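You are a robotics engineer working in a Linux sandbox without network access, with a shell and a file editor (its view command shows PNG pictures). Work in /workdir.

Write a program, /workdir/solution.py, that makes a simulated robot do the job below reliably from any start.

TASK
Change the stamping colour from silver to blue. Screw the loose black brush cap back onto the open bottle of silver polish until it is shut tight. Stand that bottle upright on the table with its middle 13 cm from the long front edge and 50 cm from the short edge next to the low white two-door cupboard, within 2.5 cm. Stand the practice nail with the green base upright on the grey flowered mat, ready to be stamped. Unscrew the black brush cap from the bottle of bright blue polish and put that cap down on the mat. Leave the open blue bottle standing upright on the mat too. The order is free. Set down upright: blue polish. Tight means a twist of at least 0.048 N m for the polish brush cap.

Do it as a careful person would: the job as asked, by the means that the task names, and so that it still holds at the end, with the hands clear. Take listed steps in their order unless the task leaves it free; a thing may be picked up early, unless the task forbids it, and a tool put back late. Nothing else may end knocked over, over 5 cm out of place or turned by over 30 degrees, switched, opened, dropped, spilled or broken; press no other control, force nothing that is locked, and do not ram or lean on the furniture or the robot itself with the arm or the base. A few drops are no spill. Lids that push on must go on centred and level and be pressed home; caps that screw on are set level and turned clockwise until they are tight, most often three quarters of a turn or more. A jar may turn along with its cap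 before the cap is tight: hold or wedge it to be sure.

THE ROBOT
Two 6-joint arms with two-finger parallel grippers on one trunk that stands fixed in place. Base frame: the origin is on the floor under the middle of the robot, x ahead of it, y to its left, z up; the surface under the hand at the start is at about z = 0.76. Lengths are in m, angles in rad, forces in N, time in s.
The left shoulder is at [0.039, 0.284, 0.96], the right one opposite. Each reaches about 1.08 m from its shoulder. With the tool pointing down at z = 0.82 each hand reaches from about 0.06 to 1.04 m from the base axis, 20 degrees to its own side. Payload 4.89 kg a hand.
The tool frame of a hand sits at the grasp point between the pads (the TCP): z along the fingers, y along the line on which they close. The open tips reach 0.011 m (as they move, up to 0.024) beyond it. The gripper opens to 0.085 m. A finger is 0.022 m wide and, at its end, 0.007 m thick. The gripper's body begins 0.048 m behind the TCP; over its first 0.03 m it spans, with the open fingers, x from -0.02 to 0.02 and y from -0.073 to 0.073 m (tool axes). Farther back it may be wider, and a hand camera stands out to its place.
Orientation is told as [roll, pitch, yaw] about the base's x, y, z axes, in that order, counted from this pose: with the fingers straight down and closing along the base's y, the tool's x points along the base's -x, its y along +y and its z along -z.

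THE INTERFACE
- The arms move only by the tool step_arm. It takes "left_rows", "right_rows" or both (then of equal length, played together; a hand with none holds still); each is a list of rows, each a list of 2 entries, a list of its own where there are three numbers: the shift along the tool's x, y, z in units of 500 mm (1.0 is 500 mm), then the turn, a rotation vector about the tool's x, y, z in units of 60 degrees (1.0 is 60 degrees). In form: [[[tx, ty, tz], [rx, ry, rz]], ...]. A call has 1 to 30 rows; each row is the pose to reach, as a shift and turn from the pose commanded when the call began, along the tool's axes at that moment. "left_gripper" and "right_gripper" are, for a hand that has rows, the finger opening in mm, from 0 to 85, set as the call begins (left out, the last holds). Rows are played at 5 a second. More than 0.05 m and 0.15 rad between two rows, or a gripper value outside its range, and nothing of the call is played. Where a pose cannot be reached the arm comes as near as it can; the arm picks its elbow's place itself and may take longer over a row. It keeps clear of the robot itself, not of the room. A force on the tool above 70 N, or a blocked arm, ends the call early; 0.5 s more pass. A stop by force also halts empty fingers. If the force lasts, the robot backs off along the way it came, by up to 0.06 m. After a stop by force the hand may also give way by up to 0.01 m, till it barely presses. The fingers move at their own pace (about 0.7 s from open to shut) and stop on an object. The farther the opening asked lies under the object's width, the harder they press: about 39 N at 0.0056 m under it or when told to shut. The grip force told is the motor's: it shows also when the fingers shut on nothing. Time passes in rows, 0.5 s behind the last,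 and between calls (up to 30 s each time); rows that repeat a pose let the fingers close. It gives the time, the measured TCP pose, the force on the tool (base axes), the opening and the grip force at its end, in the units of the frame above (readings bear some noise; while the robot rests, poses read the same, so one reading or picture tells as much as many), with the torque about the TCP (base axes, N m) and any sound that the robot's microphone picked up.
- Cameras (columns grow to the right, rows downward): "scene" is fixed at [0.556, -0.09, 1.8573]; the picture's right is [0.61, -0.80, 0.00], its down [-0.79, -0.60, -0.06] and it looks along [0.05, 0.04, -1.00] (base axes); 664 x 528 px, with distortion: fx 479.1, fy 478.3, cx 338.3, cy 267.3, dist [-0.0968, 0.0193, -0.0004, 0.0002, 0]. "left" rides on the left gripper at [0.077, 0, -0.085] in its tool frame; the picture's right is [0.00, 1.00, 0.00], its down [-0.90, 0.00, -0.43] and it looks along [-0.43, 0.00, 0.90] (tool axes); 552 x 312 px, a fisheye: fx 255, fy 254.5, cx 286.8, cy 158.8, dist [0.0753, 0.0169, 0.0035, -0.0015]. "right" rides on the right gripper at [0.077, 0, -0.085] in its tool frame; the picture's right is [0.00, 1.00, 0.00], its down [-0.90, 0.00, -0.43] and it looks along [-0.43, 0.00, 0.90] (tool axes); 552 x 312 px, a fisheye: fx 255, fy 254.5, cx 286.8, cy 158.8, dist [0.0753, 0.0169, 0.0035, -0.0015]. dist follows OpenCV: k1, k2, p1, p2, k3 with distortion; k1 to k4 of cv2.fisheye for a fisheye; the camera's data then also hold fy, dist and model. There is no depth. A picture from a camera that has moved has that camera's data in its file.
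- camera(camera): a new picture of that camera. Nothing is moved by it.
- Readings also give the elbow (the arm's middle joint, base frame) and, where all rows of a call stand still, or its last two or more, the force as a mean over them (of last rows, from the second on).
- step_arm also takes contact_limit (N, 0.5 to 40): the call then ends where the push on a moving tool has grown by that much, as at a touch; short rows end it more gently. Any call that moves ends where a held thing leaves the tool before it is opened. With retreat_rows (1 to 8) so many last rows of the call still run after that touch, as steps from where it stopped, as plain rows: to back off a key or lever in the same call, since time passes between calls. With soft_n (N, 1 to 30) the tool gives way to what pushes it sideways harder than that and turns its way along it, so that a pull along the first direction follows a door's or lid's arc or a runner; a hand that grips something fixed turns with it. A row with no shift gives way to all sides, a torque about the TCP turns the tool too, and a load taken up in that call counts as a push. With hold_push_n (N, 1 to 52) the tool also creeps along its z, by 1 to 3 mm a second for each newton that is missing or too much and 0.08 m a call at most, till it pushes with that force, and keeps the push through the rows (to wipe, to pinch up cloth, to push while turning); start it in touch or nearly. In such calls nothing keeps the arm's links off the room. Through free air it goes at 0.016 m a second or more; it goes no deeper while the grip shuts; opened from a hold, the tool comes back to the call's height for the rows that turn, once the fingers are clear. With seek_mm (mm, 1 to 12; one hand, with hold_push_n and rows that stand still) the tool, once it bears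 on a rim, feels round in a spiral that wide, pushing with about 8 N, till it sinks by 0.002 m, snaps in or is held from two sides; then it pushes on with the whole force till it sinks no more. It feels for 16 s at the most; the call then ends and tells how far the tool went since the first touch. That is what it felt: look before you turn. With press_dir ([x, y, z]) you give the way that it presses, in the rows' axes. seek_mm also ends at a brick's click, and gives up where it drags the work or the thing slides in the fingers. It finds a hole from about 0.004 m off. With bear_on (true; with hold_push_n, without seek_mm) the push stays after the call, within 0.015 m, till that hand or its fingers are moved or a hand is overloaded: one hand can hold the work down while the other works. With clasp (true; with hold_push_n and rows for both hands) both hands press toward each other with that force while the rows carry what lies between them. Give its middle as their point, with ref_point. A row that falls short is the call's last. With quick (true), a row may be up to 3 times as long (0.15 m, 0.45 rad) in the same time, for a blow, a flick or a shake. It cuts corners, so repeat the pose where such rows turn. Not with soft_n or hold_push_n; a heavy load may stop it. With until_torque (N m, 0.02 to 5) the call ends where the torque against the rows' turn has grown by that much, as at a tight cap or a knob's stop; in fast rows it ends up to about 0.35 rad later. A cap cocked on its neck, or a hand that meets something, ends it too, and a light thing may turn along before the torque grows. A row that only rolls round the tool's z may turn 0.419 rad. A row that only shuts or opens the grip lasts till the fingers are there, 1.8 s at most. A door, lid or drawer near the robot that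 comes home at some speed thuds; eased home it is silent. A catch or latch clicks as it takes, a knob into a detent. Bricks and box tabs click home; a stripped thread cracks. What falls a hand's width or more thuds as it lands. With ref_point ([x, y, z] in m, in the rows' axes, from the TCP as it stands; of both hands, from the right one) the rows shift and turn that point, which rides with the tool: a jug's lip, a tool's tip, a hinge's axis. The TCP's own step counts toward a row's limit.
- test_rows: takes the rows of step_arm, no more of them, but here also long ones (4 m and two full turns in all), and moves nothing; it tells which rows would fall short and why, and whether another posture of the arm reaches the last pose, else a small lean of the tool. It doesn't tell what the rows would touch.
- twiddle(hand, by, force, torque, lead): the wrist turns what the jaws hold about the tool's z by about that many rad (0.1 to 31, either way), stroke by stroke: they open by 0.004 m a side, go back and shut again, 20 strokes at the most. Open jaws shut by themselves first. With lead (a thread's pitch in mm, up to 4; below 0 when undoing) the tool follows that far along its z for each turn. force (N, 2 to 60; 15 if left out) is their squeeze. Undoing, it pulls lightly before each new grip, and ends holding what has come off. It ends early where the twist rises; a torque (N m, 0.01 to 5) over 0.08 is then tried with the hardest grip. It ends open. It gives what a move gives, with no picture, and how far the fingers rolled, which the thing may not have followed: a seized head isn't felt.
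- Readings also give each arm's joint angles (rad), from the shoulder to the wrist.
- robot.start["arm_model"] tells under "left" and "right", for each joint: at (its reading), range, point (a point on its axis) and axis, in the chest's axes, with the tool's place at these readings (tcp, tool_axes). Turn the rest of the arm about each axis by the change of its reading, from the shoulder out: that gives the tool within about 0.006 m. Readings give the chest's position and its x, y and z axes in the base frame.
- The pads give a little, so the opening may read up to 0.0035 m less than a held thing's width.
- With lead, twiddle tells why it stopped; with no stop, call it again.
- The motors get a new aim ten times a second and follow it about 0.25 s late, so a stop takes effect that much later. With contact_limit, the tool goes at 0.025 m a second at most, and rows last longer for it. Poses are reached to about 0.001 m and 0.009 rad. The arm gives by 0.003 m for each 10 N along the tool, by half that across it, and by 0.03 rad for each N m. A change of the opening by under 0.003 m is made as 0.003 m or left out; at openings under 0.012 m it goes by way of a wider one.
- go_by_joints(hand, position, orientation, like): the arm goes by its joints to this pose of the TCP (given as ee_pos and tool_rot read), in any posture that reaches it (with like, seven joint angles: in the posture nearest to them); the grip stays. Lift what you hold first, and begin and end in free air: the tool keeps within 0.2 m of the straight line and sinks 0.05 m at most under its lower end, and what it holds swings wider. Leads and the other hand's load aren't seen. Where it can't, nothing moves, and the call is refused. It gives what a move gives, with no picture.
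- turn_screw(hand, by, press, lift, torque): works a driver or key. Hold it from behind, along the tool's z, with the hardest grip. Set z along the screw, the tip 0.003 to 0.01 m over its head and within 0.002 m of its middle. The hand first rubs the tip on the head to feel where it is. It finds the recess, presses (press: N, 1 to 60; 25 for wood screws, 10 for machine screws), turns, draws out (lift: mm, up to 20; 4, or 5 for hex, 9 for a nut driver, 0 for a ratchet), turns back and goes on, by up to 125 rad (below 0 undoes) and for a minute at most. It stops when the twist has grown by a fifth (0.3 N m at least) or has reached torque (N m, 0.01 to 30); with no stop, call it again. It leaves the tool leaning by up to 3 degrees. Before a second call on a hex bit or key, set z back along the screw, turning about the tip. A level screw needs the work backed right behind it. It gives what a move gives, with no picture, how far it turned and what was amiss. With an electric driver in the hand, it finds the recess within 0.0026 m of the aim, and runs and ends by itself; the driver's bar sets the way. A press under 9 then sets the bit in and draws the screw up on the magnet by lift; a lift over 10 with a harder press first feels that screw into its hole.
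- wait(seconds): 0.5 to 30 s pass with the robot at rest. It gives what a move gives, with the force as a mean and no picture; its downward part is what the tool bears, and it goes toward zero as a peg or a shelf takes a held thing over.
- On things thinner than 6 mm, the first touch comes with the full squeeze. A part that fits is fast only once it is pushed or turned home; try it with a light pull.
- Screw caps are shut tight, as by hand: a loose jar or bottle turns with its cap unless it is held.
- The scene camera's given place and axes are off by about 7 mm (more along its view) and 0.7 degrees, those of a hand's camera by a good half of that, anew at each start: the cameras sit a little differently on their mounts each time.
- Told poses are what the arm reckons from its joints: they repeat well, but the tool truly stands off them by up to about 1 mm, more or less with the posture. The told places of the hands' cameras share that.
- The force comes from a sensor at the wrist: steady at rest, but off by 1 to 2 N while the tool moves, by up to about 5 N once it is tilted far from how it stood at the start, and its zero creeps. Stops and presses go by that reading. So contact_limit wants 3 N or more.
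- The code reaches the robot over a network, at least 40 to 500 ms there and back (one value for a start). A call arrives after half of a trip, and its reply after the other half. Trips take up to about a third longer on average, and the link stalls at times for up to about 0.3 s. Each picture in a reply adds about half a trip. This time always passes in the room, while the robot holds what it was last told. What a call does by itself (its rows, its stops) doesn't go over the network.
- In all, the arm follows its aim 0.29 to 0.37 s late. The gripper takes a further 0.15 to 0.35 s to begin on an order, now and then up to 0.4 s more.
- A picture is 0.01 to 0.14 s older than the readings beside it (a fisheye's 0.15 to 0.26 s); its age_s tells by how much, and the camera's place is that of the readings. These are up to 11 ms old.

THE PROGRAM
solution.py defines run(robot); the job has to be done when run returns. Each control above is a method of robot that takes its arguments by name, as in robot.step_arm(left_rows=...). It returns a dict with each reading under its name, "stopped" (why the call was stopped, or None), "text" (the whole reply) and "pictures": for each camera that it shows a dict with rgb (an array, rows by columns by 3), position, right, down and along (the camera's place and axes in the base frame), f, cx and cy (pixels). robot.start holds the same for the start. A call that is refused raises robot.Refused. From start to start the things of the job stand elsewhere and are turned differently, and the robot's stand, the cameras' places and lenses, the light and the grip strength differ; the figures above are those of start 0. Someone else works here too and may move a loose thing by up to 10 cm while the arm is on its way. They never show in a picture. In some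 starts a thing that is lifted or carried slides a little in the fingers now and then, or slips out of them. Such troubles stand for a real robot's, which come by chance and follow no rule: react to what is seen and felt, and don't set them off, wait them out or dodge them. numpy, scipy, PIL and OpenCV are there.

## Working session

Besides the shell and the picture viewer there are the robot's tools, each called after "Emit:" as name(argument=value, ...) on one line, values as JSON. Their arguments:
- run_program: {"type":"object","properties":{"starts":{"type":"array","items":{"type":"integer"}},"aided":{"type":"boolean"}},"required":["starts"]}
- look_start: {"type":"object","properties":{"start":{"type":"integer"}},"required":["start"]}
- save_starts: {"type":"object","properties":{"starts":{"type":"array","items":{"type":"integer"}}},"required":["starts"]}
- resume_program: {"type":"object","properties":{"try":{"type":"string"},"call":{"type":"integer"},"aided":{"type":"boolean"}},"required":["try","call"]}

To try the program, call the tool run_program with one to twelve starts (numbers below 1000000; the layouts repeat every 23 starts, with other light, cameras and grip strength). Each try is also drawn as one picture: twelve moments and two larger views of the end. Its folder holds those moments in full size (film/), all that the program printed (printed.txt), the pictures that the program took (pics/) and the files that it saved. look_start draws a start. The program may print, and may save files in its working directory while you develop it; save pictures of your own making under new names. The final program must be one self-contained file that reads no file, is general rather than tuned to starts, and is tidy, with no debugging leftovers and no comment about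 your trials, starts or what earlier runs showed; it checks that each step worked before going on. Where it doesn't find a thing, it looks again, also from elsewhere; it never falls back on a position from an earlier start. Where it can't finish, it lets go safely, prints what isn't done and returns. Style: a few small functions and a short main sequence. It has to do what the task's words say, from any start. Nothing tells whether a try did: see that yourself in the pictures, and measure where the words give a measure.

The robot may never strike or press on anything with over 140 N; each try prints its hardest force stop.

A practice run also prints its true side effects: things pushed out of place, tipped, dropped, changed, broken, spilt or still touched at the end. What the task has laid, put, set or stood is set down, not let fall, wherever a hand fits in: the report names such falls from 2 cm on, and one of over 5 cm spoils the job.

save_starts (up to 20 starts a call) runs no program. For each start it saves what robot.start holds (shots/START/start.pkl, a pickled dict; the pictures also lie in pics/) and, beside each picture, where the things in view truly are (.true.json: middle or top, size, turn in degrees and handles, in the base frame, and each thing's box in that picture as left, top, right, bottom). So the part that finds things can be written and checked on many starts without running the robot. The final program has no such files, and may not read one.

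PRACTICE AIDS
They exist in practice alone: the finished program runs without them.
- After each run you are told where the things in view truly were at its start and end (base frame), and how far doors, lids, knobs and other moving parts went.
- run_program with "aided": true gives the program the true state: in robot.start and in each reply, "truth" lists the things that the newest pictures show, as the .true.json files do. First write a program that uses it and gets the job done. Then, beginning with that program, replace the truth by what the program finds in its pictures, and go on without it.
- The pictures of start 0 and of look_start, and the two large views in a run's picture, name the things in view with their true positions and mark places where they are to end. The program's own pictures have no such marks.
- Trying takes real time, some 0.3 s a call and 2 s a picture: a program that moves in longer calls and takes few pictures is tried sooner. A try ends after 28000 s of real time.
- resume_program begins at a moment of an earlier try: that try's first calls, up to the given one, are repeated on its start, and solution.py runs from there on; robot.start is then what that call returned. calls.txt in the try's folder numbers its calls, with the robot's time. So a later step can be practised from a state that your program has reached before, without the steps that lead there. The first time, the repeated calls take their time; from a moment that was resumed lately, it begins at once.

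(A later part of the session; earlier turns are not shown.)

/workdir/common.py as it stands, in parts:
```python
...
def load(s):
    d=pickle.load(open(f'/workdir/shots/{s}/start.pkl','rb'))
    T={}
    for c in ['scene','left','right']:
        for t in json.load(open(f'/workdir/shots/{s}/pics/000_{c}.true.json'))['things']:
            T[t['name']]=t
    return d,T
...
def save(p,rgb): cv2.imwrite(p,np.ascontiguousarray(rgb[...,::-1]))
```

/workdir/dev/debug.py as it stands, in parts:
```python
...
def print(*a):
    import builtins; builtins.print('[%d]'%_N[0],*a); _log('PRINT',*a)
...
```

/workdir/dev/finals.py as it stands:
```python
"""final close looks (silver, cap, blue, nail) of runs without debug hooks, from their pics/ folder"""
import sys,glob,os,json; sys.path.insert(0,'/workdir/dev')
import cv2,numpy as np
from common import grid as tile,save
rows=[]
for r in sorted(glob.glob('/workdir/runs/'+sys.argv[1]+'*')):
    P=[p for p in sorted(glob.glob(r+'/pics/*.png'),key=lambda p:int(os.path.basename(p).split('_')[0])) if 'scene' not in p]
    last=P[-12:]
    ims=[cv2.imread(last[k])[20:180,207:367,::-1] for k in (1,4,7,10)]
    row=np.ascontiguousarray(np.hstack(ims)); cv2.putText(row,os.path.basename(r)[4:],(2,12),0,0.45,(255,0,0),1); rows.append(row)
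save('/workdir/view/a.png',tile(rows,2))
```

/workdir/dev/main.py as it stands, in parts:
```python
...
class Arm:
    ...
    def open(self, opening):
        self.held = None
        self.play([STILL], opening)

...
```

Emit:
run_program(starts=[143,144,145,146,147,148,149,150,151,152,153,154])

```text
start 143: the program ran to its end; ended at 982 s after 402 calls; force stops 0; side effects: none; picture: runs/033_start143/film.png
truly, at the start (base frame, m): silver stamping polish middle [0.564, -0.139, 0.783], turned 8.0 degrees; table front strip top [0.655, -0.05, 0.76], turned -90.0 degrees; practice nail on the green stand middle [0.965, 0.198, 0.777], turned -100.0 degrees; flowered work mat middle [0.948, -0.05, 0.761], turned -90.0 degrees; blue stamping polish middle [0.7, -0.2, 0.783], turned -90.0 degrees; polish brush cap middle [0.7, -0.2, 0.798], turned -90.0 degrees; polish brush cap middle [0.865, -0.365, 0.798], turned -101.0 degrees; polish brush cap middle [0.87, -0.43, 0.798], turned -59.0 degrees; white stamping polish middle [0.865, -0.365, 0.783], turned -101.0 degrees; polish brush cap middle [0.925, -0.31, 0.798], turned -87.0 degrees; polish brush cap middle [0.935, -0.37, 0.798], turned -73.0 degrees; gel polish bottle middle [0.87, -0.43, 0.783], turned -59.0 degrees; black stamping polish middle [0.925, -0.31, 0.783], turned -87.0 degrees; top coat bottle middle [0.935, -0.37, 0.783], turned -73.0 degrees; dispenser lid middle [1.038, -0.325, 0.858], turned to 0.0 degrees (shut 0.0, open 125.0); scraper card middle [0.949, -0.139, 0.762], turned -93.0 degrees
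truly, at the end (base frame, m): silver stamping polish middle [0.655, 0.202, 0.783], turned -21.0 degrees; table front strip top [0.655, -0.05, 0.76], turned -90.0 degrees; practice nail on the green stand middle [0.853, -0.003, 0.778], turned -106.0 degrees; flowered work mat middle [0.948, -0.05, 0.761], turned -90.0 degrees; blue stamping polish middle [0.875, -0.194, 0.785], turned -64.0 degrees; polish brush cap middle [0.655, 0.202, 0.798], turned -3.0 degrees; sticky roll middle [0.74, 0.399, 0.783], turned to -0.0 degrees (shut 0.0, open 360.0); lint roller middle [0.74, 0.45, 0.783], turned -90.0 degrees; polish brush cap middle [0.865, -0.365, 0.798], turned -101.0 degrees; polish brush cap middle [0.87, -0.43, 0.798], turned -59.0 degrees; white stamping polish middle [0.865, -0.365, 0.783], turned -101.0 degrees
truly, parts that move: dispenser lid turns from 0 (shut) to 125 (open) degrees: 0 at the start, 0 to 0 on the way, 0 at the end; sticky roll turns from 0 (shut) to 360 (open) degrees: -0 at the start, -0 to -0 on the way, -0 at the end; jelly stamper head slides from 0 (shut) to 4 (open) mm: -0 at the start, -0 to -0 on the way, -0 at the end; dryer fan turns from 0 (shut) to 360 (open) degrees: 0 at the start, 0 to 0 on the way, 0 at the end
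open_blue: the loose cap has slipped from the fingers
Done.

start 144: the program ran to its end; ended at 808 s after 380 calls; force stops 0; side effects: none; picture: runs/033_start144/film.png
truly, at the start (base frame, m): silver stamping polish middle [0.576, 0.198, 0.783], turned -132.0 degrees; table front strip top [0.605, 0.0, 0.76], turned -90.0 degrees; practice nail on the green stand middle [0.912, 0.247, 0.777], turned 76.0 degrees; flowered work mat middle [0.898, 0.0, 0.761], turned -90.0 degrees; blue stamping polish middle [0.65, -0.15, 0.783], turned -90.0 degrees; polish brush cap middle [0.65, -0.15, 0.798], turned -90.0 degrees; polish brush cap middle [0.815, -0.315, 0.798], turned -101.0 degrees; sticky roll middle [0.69, 0.449, 0.783], turned to -0.0 degrees (shut 0.0, open 360.0); polish brush cap middle [0.82, -0.38, 0.798], turned -59.0 degrees; polish brush cap middle [0.875, -0.26, 0.798], turned -87.0 degrees; white stamping polish middle [0.815, -0.315, 0.783], turned -101.0 degrees; polish brush cap middle [0.885, -0.32, 0.798], turned -73.0 degrees; lint roller middle [0.69, 0.5, 0.783], turned -90.0 degrees; gel polish bottle middle [0.82, -0.38, 0.783], turned -59.0 degrees; black stamping polish middle [0.875, -0.26, 0.783], turned -87.0 degrees; top coat bottle middle [0.885, -0.32, 0.783], turned -73.0 degrees
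truly, at the end (base frame, m): silver stamping polish middle [0.609, 0.251, 0.783], turned -106.0 degrees; table front strip top [0.605, 0.0, 0.76], turned -90.0 degrees; practice nail on the green stand middle [0.929, 0.099, 0.778], turned 82.0 degrees; flowered work mat middle [0.898, 0.0, 0.761], turned -90.0 degrees; blue stamping polish middle [0.83, -0.146, 0.785], turned -72.0 degrees; polish brush cap middle [0.609, 0.251, 0.798], turned -1.0 degrees; sticky roll middle [0.69, 0.449, 0.783], turned to -0.0 degrees (shut 0.0, open 360.0); lint roller middle [0.69, 0.5, 0.783], turned -90.0 degrees; polish brush cap middle [0.82, -0.38, 0.798], turned -59.0 degrees; polish brush cap middle [0.815, -0.315, 0.798], turned -101.0 degrees; gel polish bottle middle [0.82, -0.38, 0.783], turned -59.0 degrees; practice nail on the yellow stand middle [0.805, 0.315, 0.777], turned -68.0 degrees; white stamping polish middle [0.815, -0.315, 0.783], turned -101.0 degrees; clean-up brush middle [0.815, 0.423, 0.764], turned 3.0 degrees; dotting tool middle [0.812, 0.38, 0.764], turned -4.0 degrees; practice nail on the pink stand middle [0.8, 0.255, 0.777], turned -86.0 degrees
truly, parts that move: sticky roll turns from 0 (shut) to 360 (open) degrees: -0 at the start, -0 to -0 on the way, -0 at the end; jelly stamper head slides from 0 (shut) to 4 (open) mm: -0 at the start, -0 to -0 on the way, -0 at the end; dispenser lid turns from 0 (shut) to 125 (open) degrees: 0 at the start, 0 to 0 on the way, 0 at the end; dryer fan turns from 0 (shut) to 360 (open) degrees: 0 at the start, 0 to 0 on the way, 0 at the end; dryer power key slides from 0 (shut) to 2 (open) mm: -0 at the start, -0 to -0 on the way, -0 at the end
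place_nail: the fingers did not get hold of it
Done.

start 145: the program ran to its end; ended at 924 s after 428 calls; force stops 0; side effects: none; picture: runs/033_start145/film.png
truly, at the start (base frame, m): silver stamping polish middle [0.543, -0.195, 0.783], turned -120.0 degrees; table front strip top [0.555, 0.0, 0.76], turned -90.0 degrees; practice nail on the green stand middle [0.872, 0.277, 0.777], turned 104.0 degrees; flowered work mat middle [0.848, 0.0, 0.761], turned -90.0 degrees; blue stamping polish middle [0.6, -0.15, 0.783], turned -90.0 degrees; polish brush cap middle [0.6, -0.15, 0.798], turned -90.0 degrees; polish brush cap middle [0.765, -0.315, 0.798], turned -101.0 degrees; polish brush cap middle [0.77, -0.38, 0.798], turned -59.0 degrees; white stamping polish middle [0.765, -0.315, 0.783], turned -101.0 degrees; practice nail on the white stand middle [0.74, 0.17, 0.778], turned -95.0 degrees; practice nail on the grey stand middle [0.733, 0.115, 0.778], turned -78.0 degrees; gel polish bottle middle [0.77, -0.38, 0.783], turned -59.0 degrees; polish brush cap middle [0.825, -0.26, 0.798], turned -87.0 degrees; polish brush cap middle [0.835, -0.32, 0.798], turned -73.0 degrees; practice nail on the pink stand middle [0.75, 0.255, 0.777], turned -86.0 degrees; black stamping polish middle [0.825, -0.26, 0.783], turned -87.0 degrees
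truly, at the end (base frame, m): silver stamping polish middle [0.556, 0.253, 0.783], turned -140.0 degrees; table front strip top [0.555, 0.0, 0.76], turned -90.0 degrees; practice nail on the green stand middle [0.755, 0.039, 0.778], turned 135.0 degrees; flowered work mat middle [0.848, 0.0, 0.761], turned -90.0 degrees; blue stamping polish middle [0.774, -0.14, 0.785], turned -86.0 degrees; polish brush cap middle [0.556, 0.253, 0.798], turned 2.0 degrees; sticky roll middle [0.64, 0.449, 0.783], turned to -0.0 degrees (shut 0.0, open 360.0); lint roller middle [0.64, 0.5, 0.783], turned -90.0 degrees; polish brush cap middle [0.77, -0.38, 0.798], turned -59.0 degrees; polish brush cap middle [0.765, -0.315, 0.798], turned -101.0 degrees; gel polish bottle middle [0.77, -0.38, 0.783], turned -59.0 degrees; practice nail on the yellow stand middle [0.755, 0.315, 0.777], turned -68.0 degrees; white stamping polish middle [0.765, -0.315, 0.783], turned -101.0 degrees; clean-up brush middle [0.765, 0.423, 0.764], turned 3.0 degrees; dotting tool middle [0.762, 0.38, 0.764], turned -4.0 degrees; practice nail on the pink stand middle [0.75, 0.255, 0.777], turned -86.0 degrees
truly, parts that move: sticky roll turns from 0 (shut) to 360 (open) degrees: -0 at the start, -0 to -0 on the way, -0 at the end; jelly stamper head slides from 0 (shut) to 4 (open) mm: -0 at the start, -0 to -0 on the way, -0 at the end; dispenser lid turns from 0 (shut) to 125 (open) degrees: 0 at the start, 0 to 0 on the way, 0 at the end; dryer fan turns from 0 (shut) to 360 (open) degrees: 0 at the start, 0 to 0 on the way, 0 at the end
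open_blue: the loose cap has slipped from the fingers
place_nail: the green nail has slipped from the fingers
Done.

start 146: the program ran to its end; ended at 751 s after 356 calls; force stops 0; side effects: none; picture: runs/033_start146/film.png
truly, at the start (base frame, m): silver stamping polish middle [0.542, 0.045, 0.783], turned -61.0 degrees; table front strip top [0.605, -0.1, 0.76], turned -90.0 degrees; practice nail on the green stand middle [0.934, 0.152, 0.777], turned 45.0 degrees; flowered work mat middle [0.898, -0.1, 0.761], turned -90.0 degrees; blue stamping polish middle [0.65, -0.25, 0.783], turned -90.0 degrees; polish brush cap middle [0.65, -0.25, 0.798], turned -90.0 degrees; sticky roll middle [0.69, 0.349, 0.783], turned to -0.0 degrees (shut 0.0, open 360.0); polish brush cap middle [0.815, -0.415, 0.798], turned -101.0 degrees; lint roller middle [0.69, 0.4, 0.783], turned -90.0 degrees; polish brush cap middle [0.82, -0.48, 0.798], turned -59.0 degrees; practice nail on the yellow stand middle [0.805, 0.215, 0.777], turned -68.0 degrees; white stamping polish middle [0.815, -0.415, 0.783], turned -101.0 degrees; polish brush cap middle [0.875, -0.36, 0.798], turned -87.0 degrees; dotting tool middle [0.812, 0.28, 0.764], turned -4.0 degrees; practice nail on the pink stand middle [0.8, 0.155, 0.777], turned -86.0 degrees; clean-up brush middle [0.814, 0.323, 0.764], turned 3.0 degrees
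truly, at the end (base frame, m): silver stamping polish middle [0.611, 0.152, 0.783], turned -108.0 degrees; table front strip top [0.605, -0.1, 0.76], turned -90.0 degrees; practice nail on the green stand middle [0.803, -0.052, 0.778], turned 74.0 degrees; flowered work mat middle [0.898, -0.1, 0.761], turned -90.0 degrees; blue stamping polish middle [0.819, -0.239, 0.785], turned -67.0 degrees; lint roller middle [0.69, 0.4, 0.783], turned -90.0 degrees; sticky roll middle [0.69, 0.349, 0.783], turned to -0.0 degrees (shut 0.0, open 360.0); polish brush cap middle [0.611, 0.152, 0.798], turned -9.0 degrees; polish brush cap middle [0.815, -0.415, 0.798], turned -101.0 degrees; polish brush cap middle [0.82, -0.48, 0.798], turned -59.0 degrees; white stamping polish middle [0.815, -0.415, 0.783], turned -101.0 degrees; gel polish bottle middle [0.82, -0.48, 0.783], turned -59.0 degrees; clean-up brush middle [0.814, 0.323, 0.764], turned 3.0 degrees; polish brush cap middle [0.875, -0.36, 0.798], turned -87.0 degrees; dotting tool middle [0.812, 0.28, 0.764], turned -4.0 degrees; polish brush cap middle [0.885, -0.42, 0.798], turned -73.0 degrees
truly, parts that move: sticky roll turns from 0 (shut) to 360 (open) degrees: -0 at the start, -0 to -0 on the way, -0 at the end; jelly stamper head slides from 0 (shut) to 4 (open) mm: -0 at the start, -0 to -0 on the way, -0 at the end; dispenser lid turns from 0 (shut) to 125 (open) degrees: 0 at the start, 0 to 0 on the way, 0 at the end; dryer fan turns from 0 (shut) to 360 (open) degrees: 0 at the start, 0 to 0 on the way, 0 at the end; dryer power key slides from 0 (shut) to 2 (open) mm: -0 at the start, -0 to -0 on the way, -0 at the end
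Done.

start 147: the program ran to its end; ended at 798 s after 394 calls; force stops 0; side effects: none; picture: runs/033_start147/film.png
truly, at the start (base frame, m): silver stamping polish middle [0.605, -0.048, 0.783], turned -12.0 degrees; table front strip top [0.655, -0.05, 0.76], turned -90.0 degrees; practice nail on the green stand middle [0.954, 0.197, 0.777], turned 41.0 degrees; flowered work mat middle [0.948, -0.05, 0.761], turned -90.0 degrees; blue stamping polish middle [0.7, -0.2, 0.783], turned -90.0 degrees; polish brush cap middle [0.7, -0.2, 0.798], turned -90.0 degrees; sticky roll middle [0.74, 0.399, 0.783], turned to -0.0 degrees (shut 0.0, open 360.0); practice nail on the pink stand middle [0.85, 0.205, 0.777], turned -86.0 degrees; polish brush cap middle [0.865, -0.365, 0.798], turned -101.0 degrees; practice nail on the yellow stand middle [0.855, 0.265, 0.777], turned -68.0 degrees; practice nail on the white stand middle [0.84, 0.12, 0.778], turned -95.0 degrees; practice nail on the grey stand middle [0.833, 0.065, 0.778], turned -78.0 degrees; polish brush cap middle [0.87, -0.43, 0.798], turned -59.0 degrees; lint roller middle [0.74, 0.45, 0.783], turned -90.0 degrees; white stamping polish middle [0.865, -0.365, 0.783], turned -101.0 degrees; dotting tool middle [0.862, 0.33, 0.764], turned -4.0 degrees
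truly, at the end (base frame, m): silver stamping polish middle [0.655, 0.205, 0.783], turned -51.0 degrees; table front strip top [0.655, -0.05, 0.76], turned -90.0 degrees; practice nail on the green stand middle [0.856, -0.011, 0.778], turned 93.0 degrees; flowered work mat middle [0.951, -0.055, 0.761], turned -90.0 degrees; blue stamping polish middle [0.877, -0.191, 0.785], turned -66.0 degrees; polish brush cap middle [0.655, 0.205, 0.798], turned -11.0 degrees; sticky roll middle [0.74, 0.399, 0.783], turned to -0.0 degrees (shut 0.0, open 360.0); lint roller middle [0.74, 0.45, 0.783], turned -90.0 degrees; polish brush cap middle [0.865, -0.365, 0.798], turned -101.0 degrees; polish brush cap middle [0.87, -0.43, 0.798], turned -59.0 degrees; white stamping polish middle [0.865, -0.365, 0.783], turned -101.0 degrees
truly, parts that move: sticky roll turns from 0 (shut) to 360 (open) degrees: -0 at the start, -0 to -0 on the way, -0 at the end; jelly stamper head slides from 0 (shut) to 4 (open) mm: -0 at the start, -0 to -0 on the way, -0 at the end; dispenser lid turns from 0 (shut) to 125 (open) degrees: 0 at the start, 0 to 0 on the way, 0 at the end; dryer fan turns from 0 (shut) to 360 (open) degrees: 0 at the start, 0 to 0 on the way, 0 at the end
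open_blue: the loose cap has slipped from the fingers
Done.

start 148: the program ran to its end; ended at 789 s after 360 calls; force stops 0; side effects: none; picture: runs/033_start148/film.png
truly, at the start (base frame, m): silver stamping polish middle [0.571, 0.1, 0.783], turned -25.0 degrees; table front strip top [0.605, -0.1, 0.76], turned -90.0 degrees; practice nail on the green stand middle [0.899, 0.159, 0.777], turned -35.0 degrees; flowered work mat middle [0.898, -0.1, 0.761], turned -90.0 degrees; blue stamping polish middle [0.65, -0.25, 0.783], turned -90.0 degrees; polish brush cap middle [0.65, -0.25, 0.798], turned -90.0 degrees; sticky roll middle [0.69, 0.349, 0.783], turned to -0.0 degrees (shut 0.0, open 360.0); practice nail on the pink stand middle [0.8, 0.155, 0.777], turned -86.0 degrees; practice nail on the white stand middle [0.79, 0.07, 0.778], turned -95.0 degrees; practice nail on the yellow stand middle [0.805, 0.215, 0.777], turned -68.0 degrees; practice nail on the grey stand middle [0.783, 0.015, 0.778], turned -78.0 degrees; lint roller middle [0.69, 0.4, 0.783], turned -90.0 degrees; dotting tool middle [0.812, 0.28, 0.764], turned -4.0 degrees; polish brush cap middle [0.815, -0.415, 0.798], turned -101.0 degrees; practice nail on the black stand middle [0.85, 0.075, 0.778], turned -104.0 degrees; practice nail on the purple stand middle [0.872, 0.218, 0.777], turned -98.0 degrees
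truly, at the end (base frame, m): silver stamping polish middle [0.607, 0.153, 0.783], turned -4.0 degrees; table front strip top [0.605, -0.1, 0.76], turned -90.0 degrees; practice nail on the green stand middle [0.803, -0.061, 0.778], turned 10.0 degrees; flowered work mat middle [0.898, -0.101, 0.761], turned -90.0 degrees; blue stamping polish middle [0.823, -0.246, 0.785], turned -71.0 degrees; lint roller middle [0.69, 0.4, 0.783], turned -90.0 degrees; sticky roll middle [0.69, 0.349, 0.783], turned to -0.0 degrees (shut 0.0, open 360.0); polish brush cap middle [0.607, 0.153, 0.798], turned -13.0 degrees; polish brush cap middle [0.815, -0.415, 0.798], turned -101.0 degrees; polish brush cap middle [0.82, -0.48, 0.798], turned -59.0 degrees; white stamping polish middle [0.815, -0.415, 0.783], turned -101.0 degrees; gel polish bottle middle [0.82, -0.48, 0.783], turned -59.0 degrees; clean-up brush middle [0.814, 0.323, 0.764], turned 3.0 degrees; polish brush cap middle [0.875, -0.36, 0.798], turned -87.0 degrees; dotting tool middle [0.812, 0.28, 0.764], turned -4.0 degrees; polish brush cap middle [0.885, -0.42, 0.798], turned -73.0 degrees
truly, parts that move: sticky roll turns from 0 (shut) to 360 (open) degrees: -0 at the start, -0 to -0 on the way, -0 at the end; jelly stamper head slides from 0 (shut) to 4 (open) mm: -0 at the start, -0 to -0 on the way, -0 at the end; dispenser lid turns from 0 (shut) to 125 (open) degrees: 0 at the start, 0 to 0 on the way, 0 at the end; dryer fan turns from 0 (shut) to 360 (open) degrees: 0 at the start, 0 to 0 on the way, 0 at the end
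Done.

start 149: the program ran to its end; ended at 752 s after 380 calls; force stops 0; side effects: none; picture: runs/033_start149/film.png
truly, at the start (base frame, m): silver stamping polish middle [0.597, 0.197, 0.783], turned 176.0 degrees; table front strip top [0.555, 0.0, 0.76], turned -90.0 degrees; practice nail on the green stand middle [0.865, 0.258, 0.777], turned -90.0 degrees; flowered work mat middle [0.848, 0.0, 0.761], turned -90.0 degrees; blue stamping polish middle [0.6, -0.15, 0.783], turned -90.0 degrees; polish brush cap middle [0.6, -0.15, 0.798], turned -90.0 degrees; practice nail on the yellow stand middle [0.755, 0.315, 0.777], turned -68.0 degrees; practice nail on the pink stand middle [0.75, 0.255, 0.777], turned -86.0 degrees; sticky roll middle [0.64, 0.449, 0.783], turned to -0.0 degrees (shut 0.0, open 360.0); practice nail on the white stand middle [0.74, 0.17, 0.778], turned -95.0 degrees; dotting tool middle [0.762, 0.38, 0.764], turned -4.0 degrees; practice nail on the purple stand middle [0.822, 0.318, 0.777], turned -98.0 degrees; practice nail on the black stand middle [0.8, 0.175, 0.778], turned -104.0 degrees; clean-up brush middle [0.765, 0.423, 0.764], turned 3.0 degrees; practice nail on the grey stand middle [0.733, 0.115, 0.778], turned -78.0 degrees; jelly stamper head middle [0.87, 0.165, 0.813], slid to -0.0 (shut 0.0, open 0.004)
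truly, at the end (base frame, m): silver stamping polish middle [0.557, 0.249, 0.783], turned -158.0 degrees; table front strip top [0.555, 0.0, 0.76], turned -90.0 degrees; practice nail on the green stand middle [0.879, 0.095, 0.778], turned -82.0 degrees; flowered work mat middle [0.848, 0.0, 0.761], turned -90.0 degrees; blue stamping polish middle [0.782, -0.145, 0.785], turned -72.0 degrees; polish brush cap middle [0.557, 0.249, 0.798], turned 1.0 degrees; sticky roll middle [0.64, 0.449, 0.783], turned to -0.0 degrees (shut 0.0, open 360.0); lint roller middle [0.64, 0.5, 0.783], turned -90.0 degrees; polish brush cap middle [0.77, -0.38, 0.798], turned -59.0 degrees; polish brush cap middle [0.765, -0.315, 0.798], turned -101.0 degrees; gel polish bottle middle [0.77, -0.38, 0.783], turned -59.0 degrees; practice nail on the yellow stand middle [0.755, 0.315, 0.777], turned -68.0 degrees; white stamping polish middle [0.765, -0.315, 0.783], turned -101.0 degrees; clean-up brush middle [0.765, 0.423, 0.764], turned 3.0 degrees; dotting tool middle [0.762, 0.38, 0.764], turned -4.0 degrees; practice nail on the pink stand middle [0.75, 0.255, 0.777], turned -86.0 degrees
truly, parts that move: sticky roll turns from 0 (shut) to 360 (open) degrees: -0 at the start, -0 to -0 on the way, -0 at the end; jelly stamper head slides from 0 (shut) to 4 (open) mm: -0 at the start, -0 to -0 on the way, -0 at the end; dispenser lid turns from 0 (shut) to 125 (open) degrees: 0 at the start, 0 to 0 on the way, 0 at the end; dryer fan turns from 0 (shut) to 360 (open) degrees: 0 at the start, 0 to 0 on the way, 0 at the end
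Done.

start 150: the program ran to its end; ended at 807 s after 371 calls; force stops 0; side effects: none; picture: runs/033_start150/film.png
truly, at the start (base frame, m): silver stamping polish middle [0.566, -0.219, 0.783], turned 145.0 degrees; table front strip top [0.605, -0.05, 0.76], turned -90.0 degrees; practice nail on the green stand middle [0.928, 0.204, 0.777], turned 5.0 degrees; flowered work mat middle [0.898, -0.05, 0.761], turned -90.0 degrees; blue stamping polish middle [0.65, -0.2, 0.783], turned -90.0 degrees; polish brush cap middle [0.65, -0.2, 0.798], turned -90.0 degrees; practice nail on the white stand middle [0.79, 0.12, 0.778], turned -95.0 degrees; practice nail on the grey stand middle [0.783, 0.065, 0.778], turned -78.0 degrees; practice nail on the pink stand middle [0.8, 0.205, 0.777], turned -86.0 degrees; practice nail on the yellow stand middle [0.805, 0.265, 0.777], turned -68.0 degrees; practice nail on the black stand middle [0.85, 0.125, 0.778], turned -104.0 degrees; jelly stamper head middle [0.92, 0.115, 0.813], slid to -0.0 (shut 0.0, open 0.004); sticky roll middle [0.69, 0.399, 0.783], turned to -0.0 degrees (shut 0.0, open 360.0); practice nail on the purple stand middle [0.872, 0.268, 0.777], turned -98.0 degrees; dotting tool middle [0.812, 0.33, 0.764], turned -4.0 degrees; jelly stamper middle [0.92, 0.115, 0.784], turned -90.0 degrees
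truly, at the end (base frame, m): silver stamping polish middle [0.608, 0.203, 0.783], turned 99.0 degrees; table front strip top [0.605, -0.05, 0.76], turned -90.0 degrees; practice nail on the green stand middle [0.806, -0.005, 0.778], turned 77.0 degrees; flowered work mat middle [0.898, -0.05, 0.761], turned -90.0 degrees; blue stamping polish middle [0.824, -0.194, 0.785], turned -76.0 degrees; sticky roll middle [0.69, 0.399, 0.783], turned to -0.0 degrees (shut 0.0, open 360.0); lint roller middle [0.69, 0.45, 0.783], turned -90.0 degrees; polish brush cap middle [0.608, 0.203, 0.798], turned -31.0 degrees; polish brush cap middle [0.815, -0.365, 0.798], turned -101.0 degrees; polish brush cap middle [0.82, -0.43, 0.798], turned -59.0 degrees; white stamping polish middle [0.815, -0.365, 0.783], turned -101.0 degrees; gel polish bottle middle [0.82, -0.43, 0.783], turned -59.0 degrees; clean-up brush middle [0.814, 0.373, 0.764], turned 3.0 degrees; practice nail on the yellow stand middle [0.805, 0.265, 0.777], turned -68.0 degrees; dotting tool middle [0.812, 0.33, 0.764], turned -4.0 degrees; practice nail on the pink stand middle [0.8, 0.205, 0.777], turned -86.0 degrees
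truly, parts that move: jelly stamper head slides from 0 (shut) to 4 (open) mm: -0 at the start, -0 to -0 on the way, -0 at the end; sticky roll turns from 0 (shut) to 360 (open) degrees: -0 at the start, -0 to -0 on the way, -0 at the end; dispenser lid turns from 0 (shut) to 125 (open) degrees: 0 at the start, 0 to 0 on the way, 0 at the end; dryer fan turns from 0 (shut) to 360 (open) degrees: 0 at the start, 0 to 0 on the way, 0 at the end
place_silver: the silver bottle has slipped from the fingers
Done.

start 151: the program ran to its end; ended at 790 s after 387 calls; force stops 0; side effects: none; picture: runs/033_start151/film.png
truly, at the start (base frame, m): silver stamping polish middle [0.564, -0.182, 0.783], turned 130.0 degrees; table front strip top [0.655, -0.05, 0.76], turned -90.0 degrees; practice nail on the green stand middle [0.975, 0.226, 0.777], turned 143.0 degrees; flowered work mat middle [0.948, -0.05, 0.761], turned -90.0 degrees; blue stamping polish middle [0.7, -0.2, 0.783], turned -90.0 degrees; polish brush cap middle [0.7, -0.2, 0.798], turned -90.0 degrees; polish brush cap middle [0.865, -0.365, 0.798], turned -101.0 degrees; polish brush cap middle [0.87, -0.43, 0.798], turned -59.0 degrees; white stamping polish middle [0.865, -0.365, 0.783], turned -101.0 degrees; polish brush cap middle [0.925, -0.31, 0.798], turned -87.0 degrees; gel polish bottle middle [0.87, -0.43, 0.783], turned -59.0 degrees; polish brush cap middle [0.935, -0.37, 0.798], turned -73.0 degrees; sticky roll middle [0.74, 0.399, 0.783], turned to -0.0 degrees (shut 0.0, open 360.0); black stamping polish middle [0.925, -0.31, 0.783], turned -87.0 degrees; top coat bottle middle [0.935, -0.37, 0.783], turned -73.0 degrees; practice nail on the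 white stand middle [0.84, 0.12, 0.778], turned -95.0 degrees
truly, at the end (base frame, m): silver stamping polish middle [0.658, 0.204, 0.783], turned 103.0 degrees; table front strip top [0.655, -0.05, 0.76], turned -90.0 degrees; practice nail on the green stand middle [0.858, -0.008, 0.778], turned 144.0 degrees; flowered work mat middle [0.948, -0.05, 0.761], turned -90.0 degrees; blue stamping polish middle [0.872, -0.189, 0.785], turned -85.0 degrees; polish brush cap middle [0.658, 0.204, 0.798], turned -6.0 degrees; sticky roll middle [0.74, 0.399, 0.783], turned to -0.0 degrees (shut 0.0, open 360.0); lint roller middle [0.74, 0.45, 0.783], turned -90.0 degrees; polish brush cap middle [0.865, -0.365, 0.798], turned -101.0 degrees; polish brush cap middle [0.87, -0.43, 0.798], turned -59.0 degrees; white stamping polish middle [0.865, -0.365, 0.783], turned -101.0 degrees; gel polish bottle middle [0.87, -0.43, 0.783], turned -59.0 degrees
truly, parts that move: sticky roll turns from 0 (shut) to 360 (open) degrees: -0 at the start, -0 to -0 on the way, -0 at the end; jelly stamper head slides from 0 (shut) to 4 (open) mm: -0 at the start, -0 to -0 on the way, -0 at the end; dispenser lid turns from 0 (shut) to 125 (open) degrees: 0 at the start, 0 to 0 on the way, 0 at the end; dryer fan turns from 0 (shut) to 360 (open) degrees: 0 at the start, 0 to 0 on the way, 0 at the end; long timer key slides from 0 (shut) to 2 (open) mm: -0 at the start, -0 to -0 on the way, -0 at the end
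place_nail: the fingers did not get hold of it
Done.

start 152: the program ran to its end; ended at 682 s after 358 calls; force stops 0; side effects: none; picture: runs/033_start152/film.png
truly, at the start (base frame, m): silver stamping polish middle [0.577, -0.112, 0.783], turned -137.0 degrees; table front strip top [0.605, -0.05, 0.76], turned -90.0 degrees; practice nail on the green stand middle [0.921, 0.19, 0.777], turned -9.0 degrees; flowered work mat middle [0.898, -0.05, 0.761], turned -90.0 degrees; blue stamping polish middle [0.65, -0.2, 0.783], turned -90.0 degrees; practice nail on the pink stand middle [0.8, 0.205, 0.777], turned -86.0 degrees; practice nail on the white stand middle [0.79, 0.12, 0.778], turned -95.0 degrees; practice nail on the yellow stand middle [0.805, 0.265, 0.777], turned -68.0 degrees; sticky roll middle [0.69, 0.399, 0.783], turned to -0.0 degrees (shut 0.0, open 360.0); practice nail on the grey stand middle [0.783, 0.065, 0.778], turned -78.0 degrees; polish brush cap middle [0.65, -0.2, 0.798], turned -90.0 degrees; practice nail on the black stand middle [0.85, 0.125, 0.778], turned -104.0 degrees; dotting tool middle [0.812, 0.33, 0.764], turned -4.0 degrees; practice nail on the purple stand middle [0.872, 0.268, 0.777], turned -98.0 degrees; jelly stamper head middle [0.92, 0.115, 0.813], slid to -0.0 (shut 0.0, open 0.004); lint roller middle [0.69, 0.45, 0.783], turned -90.0 degrees
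truly, at the end (base frame, m): silver stamping polish middle [0.609, 0.2, 0.783], turned -170.0 degrees; table front strip top [0.605, -0.05, 0.76], turned -90.0 degrees; practice nail on the green stand middle [0.804, -0.013, 0.778], turned 80.0 degrees; flowered work mat middle [0.898, -0.05, 0.761], turned -90.0 degrees; blue stamping polish middle [0.825, -0.201, 0.785], turned -70.0 degrees; sticky roll middle [0.69, 0.399, 0.783], turned to -0.0 degrees (shut 0.0, open 360.0); lint roller middle [0.69, 0.45, 0.783], turned -90.0 degrees; polish brush cap middle [0.609, 0.2, 0.798], turned -7.0 degrees; polish brush cap middle [0.815, -0.365, 0.798], turned -101.0 degrees; polish brush cap middle [0.82, -0.43, 0.798], turned -59.0 degrees; white stamping polish middle [0.815, -0.365, 0.783], turned -101.0 degrees; gel polish bottle middle [0.82, -0.43, 0.783], turned -59.0 degrees; clean-up brush middle [0.814, 0.373, 0.764], turned 3.0 degrees; practice nail on the yellow stand middle [0.805, 0.265, 0.777], turned -68.0 degrees; dotting tool middle [0.812, 0.33, 0.764], turned -4.0 degrees; practice nail on the pink stand middle [0.8, 0.205, 0.777], turned -86.0 degrees
truly, parts that move: sticky roll turns from 0 (shut) to 360 (open) degrees: -0 at the start, -0 to -0 on the way, -0 at the end; jelly stamper head slides from 0 (shut) to 4 (open) mm: -0 at the start, -0 to -0 on the way, -0 at the end; dispenser lid turns from 0 (shut) to 125 (open) degrees: 0 at the start, 0 to 0 on the way, 0 at the end; dryer fan turns from 0 (shut) to 360 (open) degrees: 0 at the start, 0 to 0 on the way, 0 at the end
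Done.

start 153: the program ran to its end; ended at 771 s after 375 calls; force stops 0; side effects: none; picture: runs/033_start153/film.png
truly, at the start (base frame, m): silver stamping polish middle [0.747, 0.137, 0.783], turned -33.0 degrees; table front strip top [0.655, -0.1, 0.76], turned -90.0 degrees; practice nail on the green stand middle [0.973, 0.147, 0.777], turned -167.0 degrees; flowered work mat middle [0.948, -0.1, 0.761], turned -90.0 degrees; blue stamping polish middle [0.7, -0.25, 0.783], turned -90.0 degrees; sticky roll middle [0.74, 0.349, 0.783], turned to -0.0 degrees (shut 0.0, open 360.0); lint roller middle [0.74, 0.4, 0.783], turned -90.0 degrees; practice nail on the yellow stand middle [0.855, 0.215, 0.777], turned -68.0 degrees; polish brush cap middle [0.7, -0.25, 0.798], turned -90.0 degrees; dotting tool middle [0.862, 0.28, 0.764], turned -4.0 degrees; practice nail on the pink stand middle [0.85, 0.155, 0.777], turned -86.0 degrees; clean-up brush middle [0.864, 0.323, 0.764], turned 3.0 degrees; practice nail on the purple stand middle [0.922, 0.218, 0.777], turned -98.0 degrees; practice nail on the white stand middle [0.84, 0.07, 0.778], turned -95.0 degrees; practice nail on the grey stand middle [0.833, 0.015, 0.778], turned -78.0 degrees; practice nail on the black stand middle [0.9, 0.075, 0.778], turned -104.0 degrees
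truly, at the end (base frame, m): silver stamping polish middle [0.656, 0.154, 0.783], turned -24.0 degrees; table front strip top [0.655, -0.1, 0.76], turned -90.0 degrees; practice nail on the green stand middle [0.853, -0.051, 0.778], turned -109.0 degrees; flowered work mat middle [0.948, -0.1, 0.761], turned -90.0 degrees; blue stamping polish middle [0.872, -0.252, 0.785], turned -78.0 degrees; lint roller middle [0.74, 0.4, 0.783], turned -90.0 degrees; sticky roll middle [0.74, 0.349, 0.783], turned to -0.0 degrees (shut 0.0, open 360.0); polish brush cap middle [0.656, 0.154, 0.798], turned -19.0 degrees; polish brush cap middle [0.865, -0.415, 0.798], turned -101.0 degrees; polish brush cap middle [0.87, -0.48, 0.798], turned -59.0 degrees; white stamping polish middle [0.865, -0.415, 0.783], turned -101.0 degrees
truly, parts that move: sticky roll turns from 0 (shut) to 360 (open) degrees: -0 at the start, -0 to -0 on the way, -0 at the end; jelly stamper head slides from 0 (shut) to 4 (open) mm: -0 at the start, -0 to -0 on the way, -0 at the end; dispenser lid turns from 0 (shut) to 125 (open) degrees: 0 at the start, 0 to 0 on the way, 0 at the end; dryer fan turns from 0 (shut) to 360 (open) degrees: 0 at the start, 0 to 0 on the way, 0 at the end
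place_silver: the silver bottle has slipped from the fingers
Done.

start 154: the program ran to its end; ended at 781 s after 365 calls; force stops 0; side effects: none; picture: runs/033_start154/film.png
truly, at the start (base frame, m): silver stamping polish middle [0.55, 0.075, 0.783], turned 113.0 degrees; table front strip top [0.655, -0.05, 0.76], turned -90.0 degrees; practice nail on the green stand middle [0.981, 0.206, 0.777], turned -133.0 degrees; flowered work mat middle [0.948, -0.05, 0.761], turned -90.0 degrees; blue stamping polish middle [0.7, -0.2, 0.783], turned -90.0 degrees; sticky roll middle [0.74, 0.399, 0.783], turned to -0.0 degrees (shut 0.0, open 360.0); lint roller middle [0.74, 0.45, 0.783], turned -90.0 degrees; practice nail on the yellow stand middle [0.855, 0.265, 0.777], turned -68.0 degrees; polish brush cap middle [0.7, -0.2, 0.798], turned -90.0 degrees; dotting tool middle [0.862, 0.33, 0.764], turned -4.0 degrees; clean-up brush middle [0.864, 0.373, 0.764], turned 3.0 degrees; practice nail on the pink stand middle [0.85, 0.205, 0.777], turned -86.0 degrees; practice nail on the purple stand middle [0.922, 0.268, 0.777], turned -98.0 degrees; polish brush cap middle [0.865, -0.365, 0.798], turned -101.0 degrees; polish brush cap middle [0.87, -0.43, 0.798], turned -59.0 degrees; practice nail on the white stand middle [0.84, 0.12, 0.778], turned -95.0 degrees
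truly, at the end (base frame, m): silver stamping polish middle [0.655, 0.202, 0.783], turned 67.0 degrees; table front strip top [0.655, -0.05, 0.76], turned -90.0 degrees; practice nail on the green stand middle [0.856, -0.008, 0.778], turned -103.0 degrees; flowered work mat middle [0.949, -0.053, 0.761], turned -90.0 degrees; blue stamping polish middle [0.866, -0.192, 0.785], turned -65.0 degrees; polish brush cap middle [0.655, 0.202, 0.798], turned -4.0 degrees; sticky roll middle [0.74, 0.399, 0.783], turned to -0.0 degrees (shut 0.0, open 360.0); lint roller middle [0.74, 0.45, 0.783], turned -90.0 degrees; polish brush cap middle [0.865, -0.365, 0.798], turned -101.0 degrees; polish brush cap middle [0.87, -0.43, 0.798], turned -59.0 degrees; white stamping polish middle [0.865, -0.365, 0.783], turned -101.0 degrees
truly, parts that move: sticky roll turns from 0 (shut) to 360 (open) degrees: -0 at the start, -0 to -0 on the way, -0 at the end; jelly stamper head slides from 0 (shut) to 4 (open) mm: -0 at the start, -0 to -0 on the way, -0 at the end; dispenser lid turns from 0 (shut) to 125 (open) degrees: 0 at the start, 0 to 0 on the way, 0 at the end; dryer fan turns from 0 (shut) to 360 (open) degrees: 0 at the start, 0 to 0 on the way, 0 at the end
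Done.
```

```bash
cd /workdir; python dev/finals.py 033; grep -B8 -A8 "PRINT place_nail" runs/024_start109/log.txt runs/023_start104/log.txt -h | cut -c1-170
```

```text
[304] search green nail v64 n3 0.624 [0.9649 0.1573]  2nd 0.040 [0.97 0.18]
[304] roomiest -> [ 0.855 -0.055  0.761]
[304] >> take  left green nail
[306]   play left None (contact_limit) [0.9631 0.1591 0.8664] yaw -31 F [-0.6 -0.3 -0.1] Tz 0.010 w 40.0/0 
[307]     refine (v67) p -> (0.640 [0.9652 0.1572 0.76   0.     0.     1.    ])
[308]   play left None (contact_limit) [0.963  0.159  0.7964] yaw -31 F [-0.2  0.3 -0.1] Tz 0.010 w 40.0/0 
[309]   play left 7 {} [0.9629 0.159  0.7965] yaw -31 F [ 0.  -0.1 -0.3] Tz 0.030 w 5.9/0 
[310]   play left 40 {} [0.9629 0.159  0.7965] yaw -31 F [ 0.  -0.2 -0.2] Tz 0.040 w 40.0/0 
[310] PRINT place_nail: the fingers did not get hold of it
[310] >> make_safe 
[311] >> place_nail 
[317] search green nail v68 n3 0.018 [0.9543 0.1321]  2nd 0.015 [0.93 0.13]
[323] search green nail v71 n3 0.619 [1.0063 0.2322]  2nd 0.241 [0.83 0.15]
[329] search green nail v74 n3 0.622 [1.0066 0.2323]  2nd 0.031 [1.02 0.26]
[329] roomiest -> [ 0.855 -0.055  0.761]
[329] >> take  left green nail
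[331]   play left None (contact_limit) [1.0031 0.2323 0.8663] yaw -11 F [-0.1 -0.6 -0.7] Tz 0.040 w 40.0/0 
--
[305] search green nail v66 n3 0.557 [0.9277 0.2038]  2nd 0.050 [0.93 0.23]
[305] roomiest -> [ 0.807 -0.009  0.761]
[305] >> take  left green nail
[307]   play left None (contact_limit) [0.9265 0.2048 0.8677] yaw -44 F [ 1.4 -0.5  0.7] Tz 0.030 w 40.8/0 
[308]     refine (v69) p -> (0.594 [0.9279 0.2036 0.76   0.     0.     1.    ])
[309]   play left None (contact_limit) [0.9275 0.2045 0.7963] yaw -44 F [0.7 0.  0.6] Tz 0.020 w 40.8/0 
[310]   play left 7 {} [0.9274 0.2045 0.7964] yaw -44 F [ 1.4 -0.4  0.7] Tz 0.010 w 7.2/0 
[311]   play left 40 {} [0.9274 0.2045 0.7964] yaw -44 F [ 1.1 -0.4  0.7] Tz 0.020 w 40.4/0 
[311] PRINT place_nail: the fingers did not get hold of it
[311] >> make_safe 
[312] >> place_nail 
[318] search green nail v70 n3 0.017 [0.9217 0.2115]  2nd 0.006 [0.95 0.22]
[324] search green nail v73 n3 0.581 [0.9308 0.2941]  2nd 0.235 [0.85 0.11]
[330] search green nail v76 n3 0.552 [0.9308 0.2946]  2nd 0.183 [0.89 0.27]
[330] roomiest -> [ 0.807 -0.009  0.761]
[330] >> take  left green nail
[332]   play left None (contact_limit) [0.9292 0.2944 0.8667] yaw 7 F [0.4 0.  1.1] Tz 0.040 w 40.4/0 
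```

View /workdir/view/a.png

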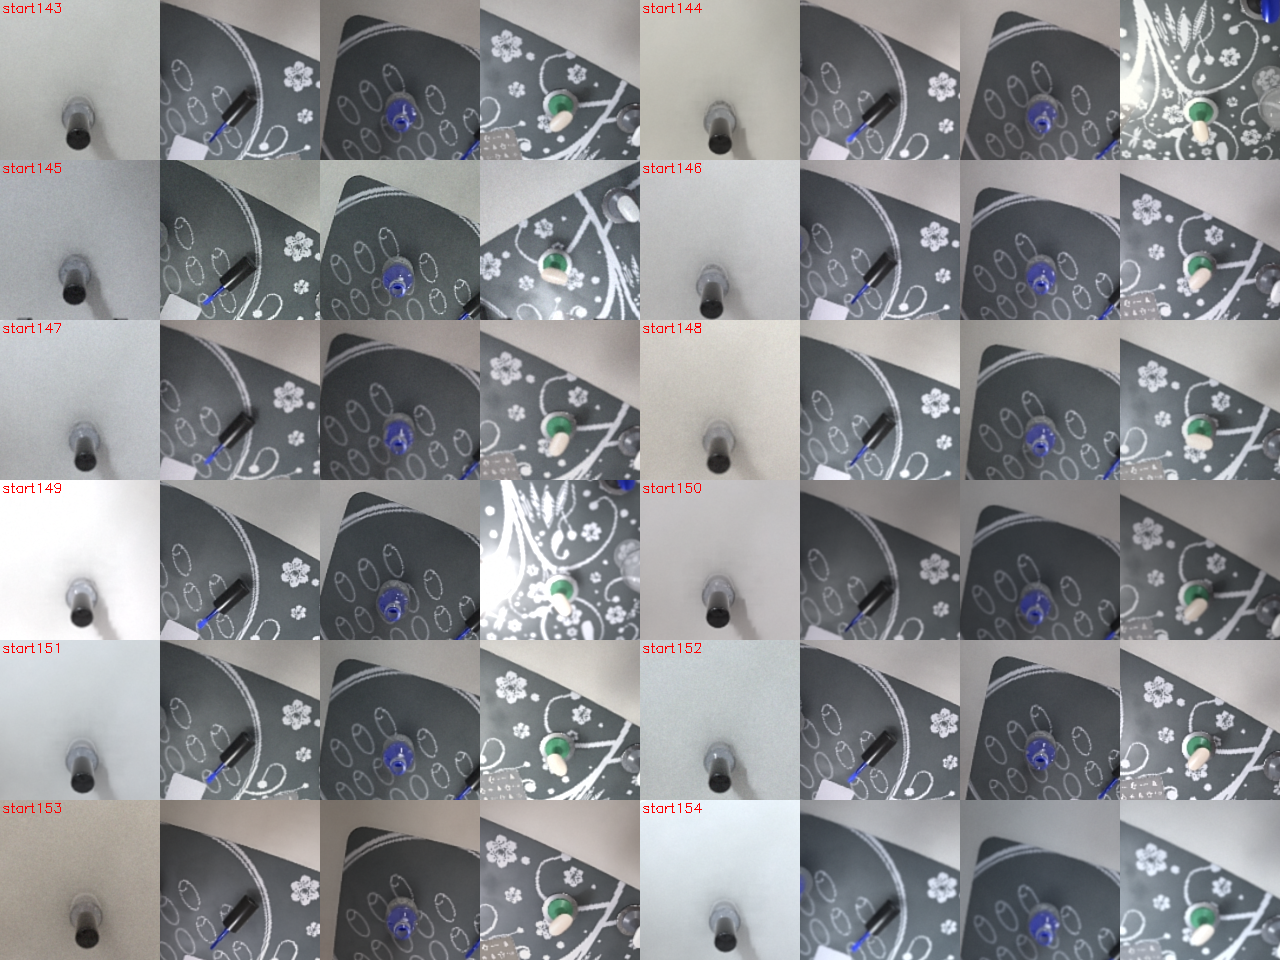

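```bash
cd /workdir; cat > dev/capslip.py <<'E'
import sys,glob,os,json; sys.path.insert(0,'/workdir/dev')
import cv2,numpy as np
from common import grid as tile,save
ims=[]
for s in (143,145,147):
    r='/workdir/runs/033_start%d'%s
    P=sorted(glob.glob(r+'/pics/*.png'),key=lambda p:int(os.path.basename(p).split('_')[0]))[3:]
    C=[l.split() for l in open(r+'/calls.txt')]
    cams=[int(l[0]) for l in C if l[-1]=='camera']
    M=[json.load(open(p[:-3]+'json')) for p in P]
    k=max(i for i,(p,m) in enumerate(zip(P,M)) if 'right' in p and m['position'][2]<0.9 and abs(m['along'][2])<0.85)
    a,b=cams[k+1],cams[k+2]
    print(s,'last neck look',a,'next look',b,' '.join('%.1f'%(float(C[i][1])-float(C[i-1][1])) for i in range(a,b)))
    for j in (k+3,k+6,k+8):
        im=np.ascontiguousarray(cv2.resize(cv2.imread(P[j])[...,::-1],(414,234))); cv2.putText(im,'%d call %d'%(s,cams[j]),(2,12),0,0.45,(255,0,0),1); ims.append(im)
        print('   ',cams[j],M[j]['position'])
save('/workdir/view/a.png',tile(ims,3))
E
python dev/capslip.py
```

```text
143 last neck look 298 next look 317 2.4 3.1 2.3 1.7 4.1 1.7 1.5 1.4 3.6 3.7 3.7 1.5 4.2 1.7 1.4 1.4 4.5 4.5 0.5
    319 [0.7861, -0.1389, 0.9812]
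    326 [0.5462, 0.064, 0.9846]
    332 [0.5486, -0.0295, 0.9472]
145 last neck look 309 next look 328 2.2 3.1 2.4 1.7 3.7 1.5 1.3 1.5 3.3 3.5 3.5 1.4 4.0 1.5 1.5 1.1 3.9 3.3 0.3
    330 [0.699, -0.091, 0.9843]
    337 [0.499, 0.0701, 0.9838]
    343 [0.5002, -0.0311, 0.9466]
147 last neck look 262 next look 277 1.8 2.8 2.1 1.3 3.5 1.3 1.1 1.4 3.3 3.3 2.1 1.1 1.1 3.3 0.1
    279 [0.55, 0.0622, 0.9805]
    286 [0.7842, -0.1342, 0.9803]
    294 [0.7607, -0.0668, 0.8887]
```

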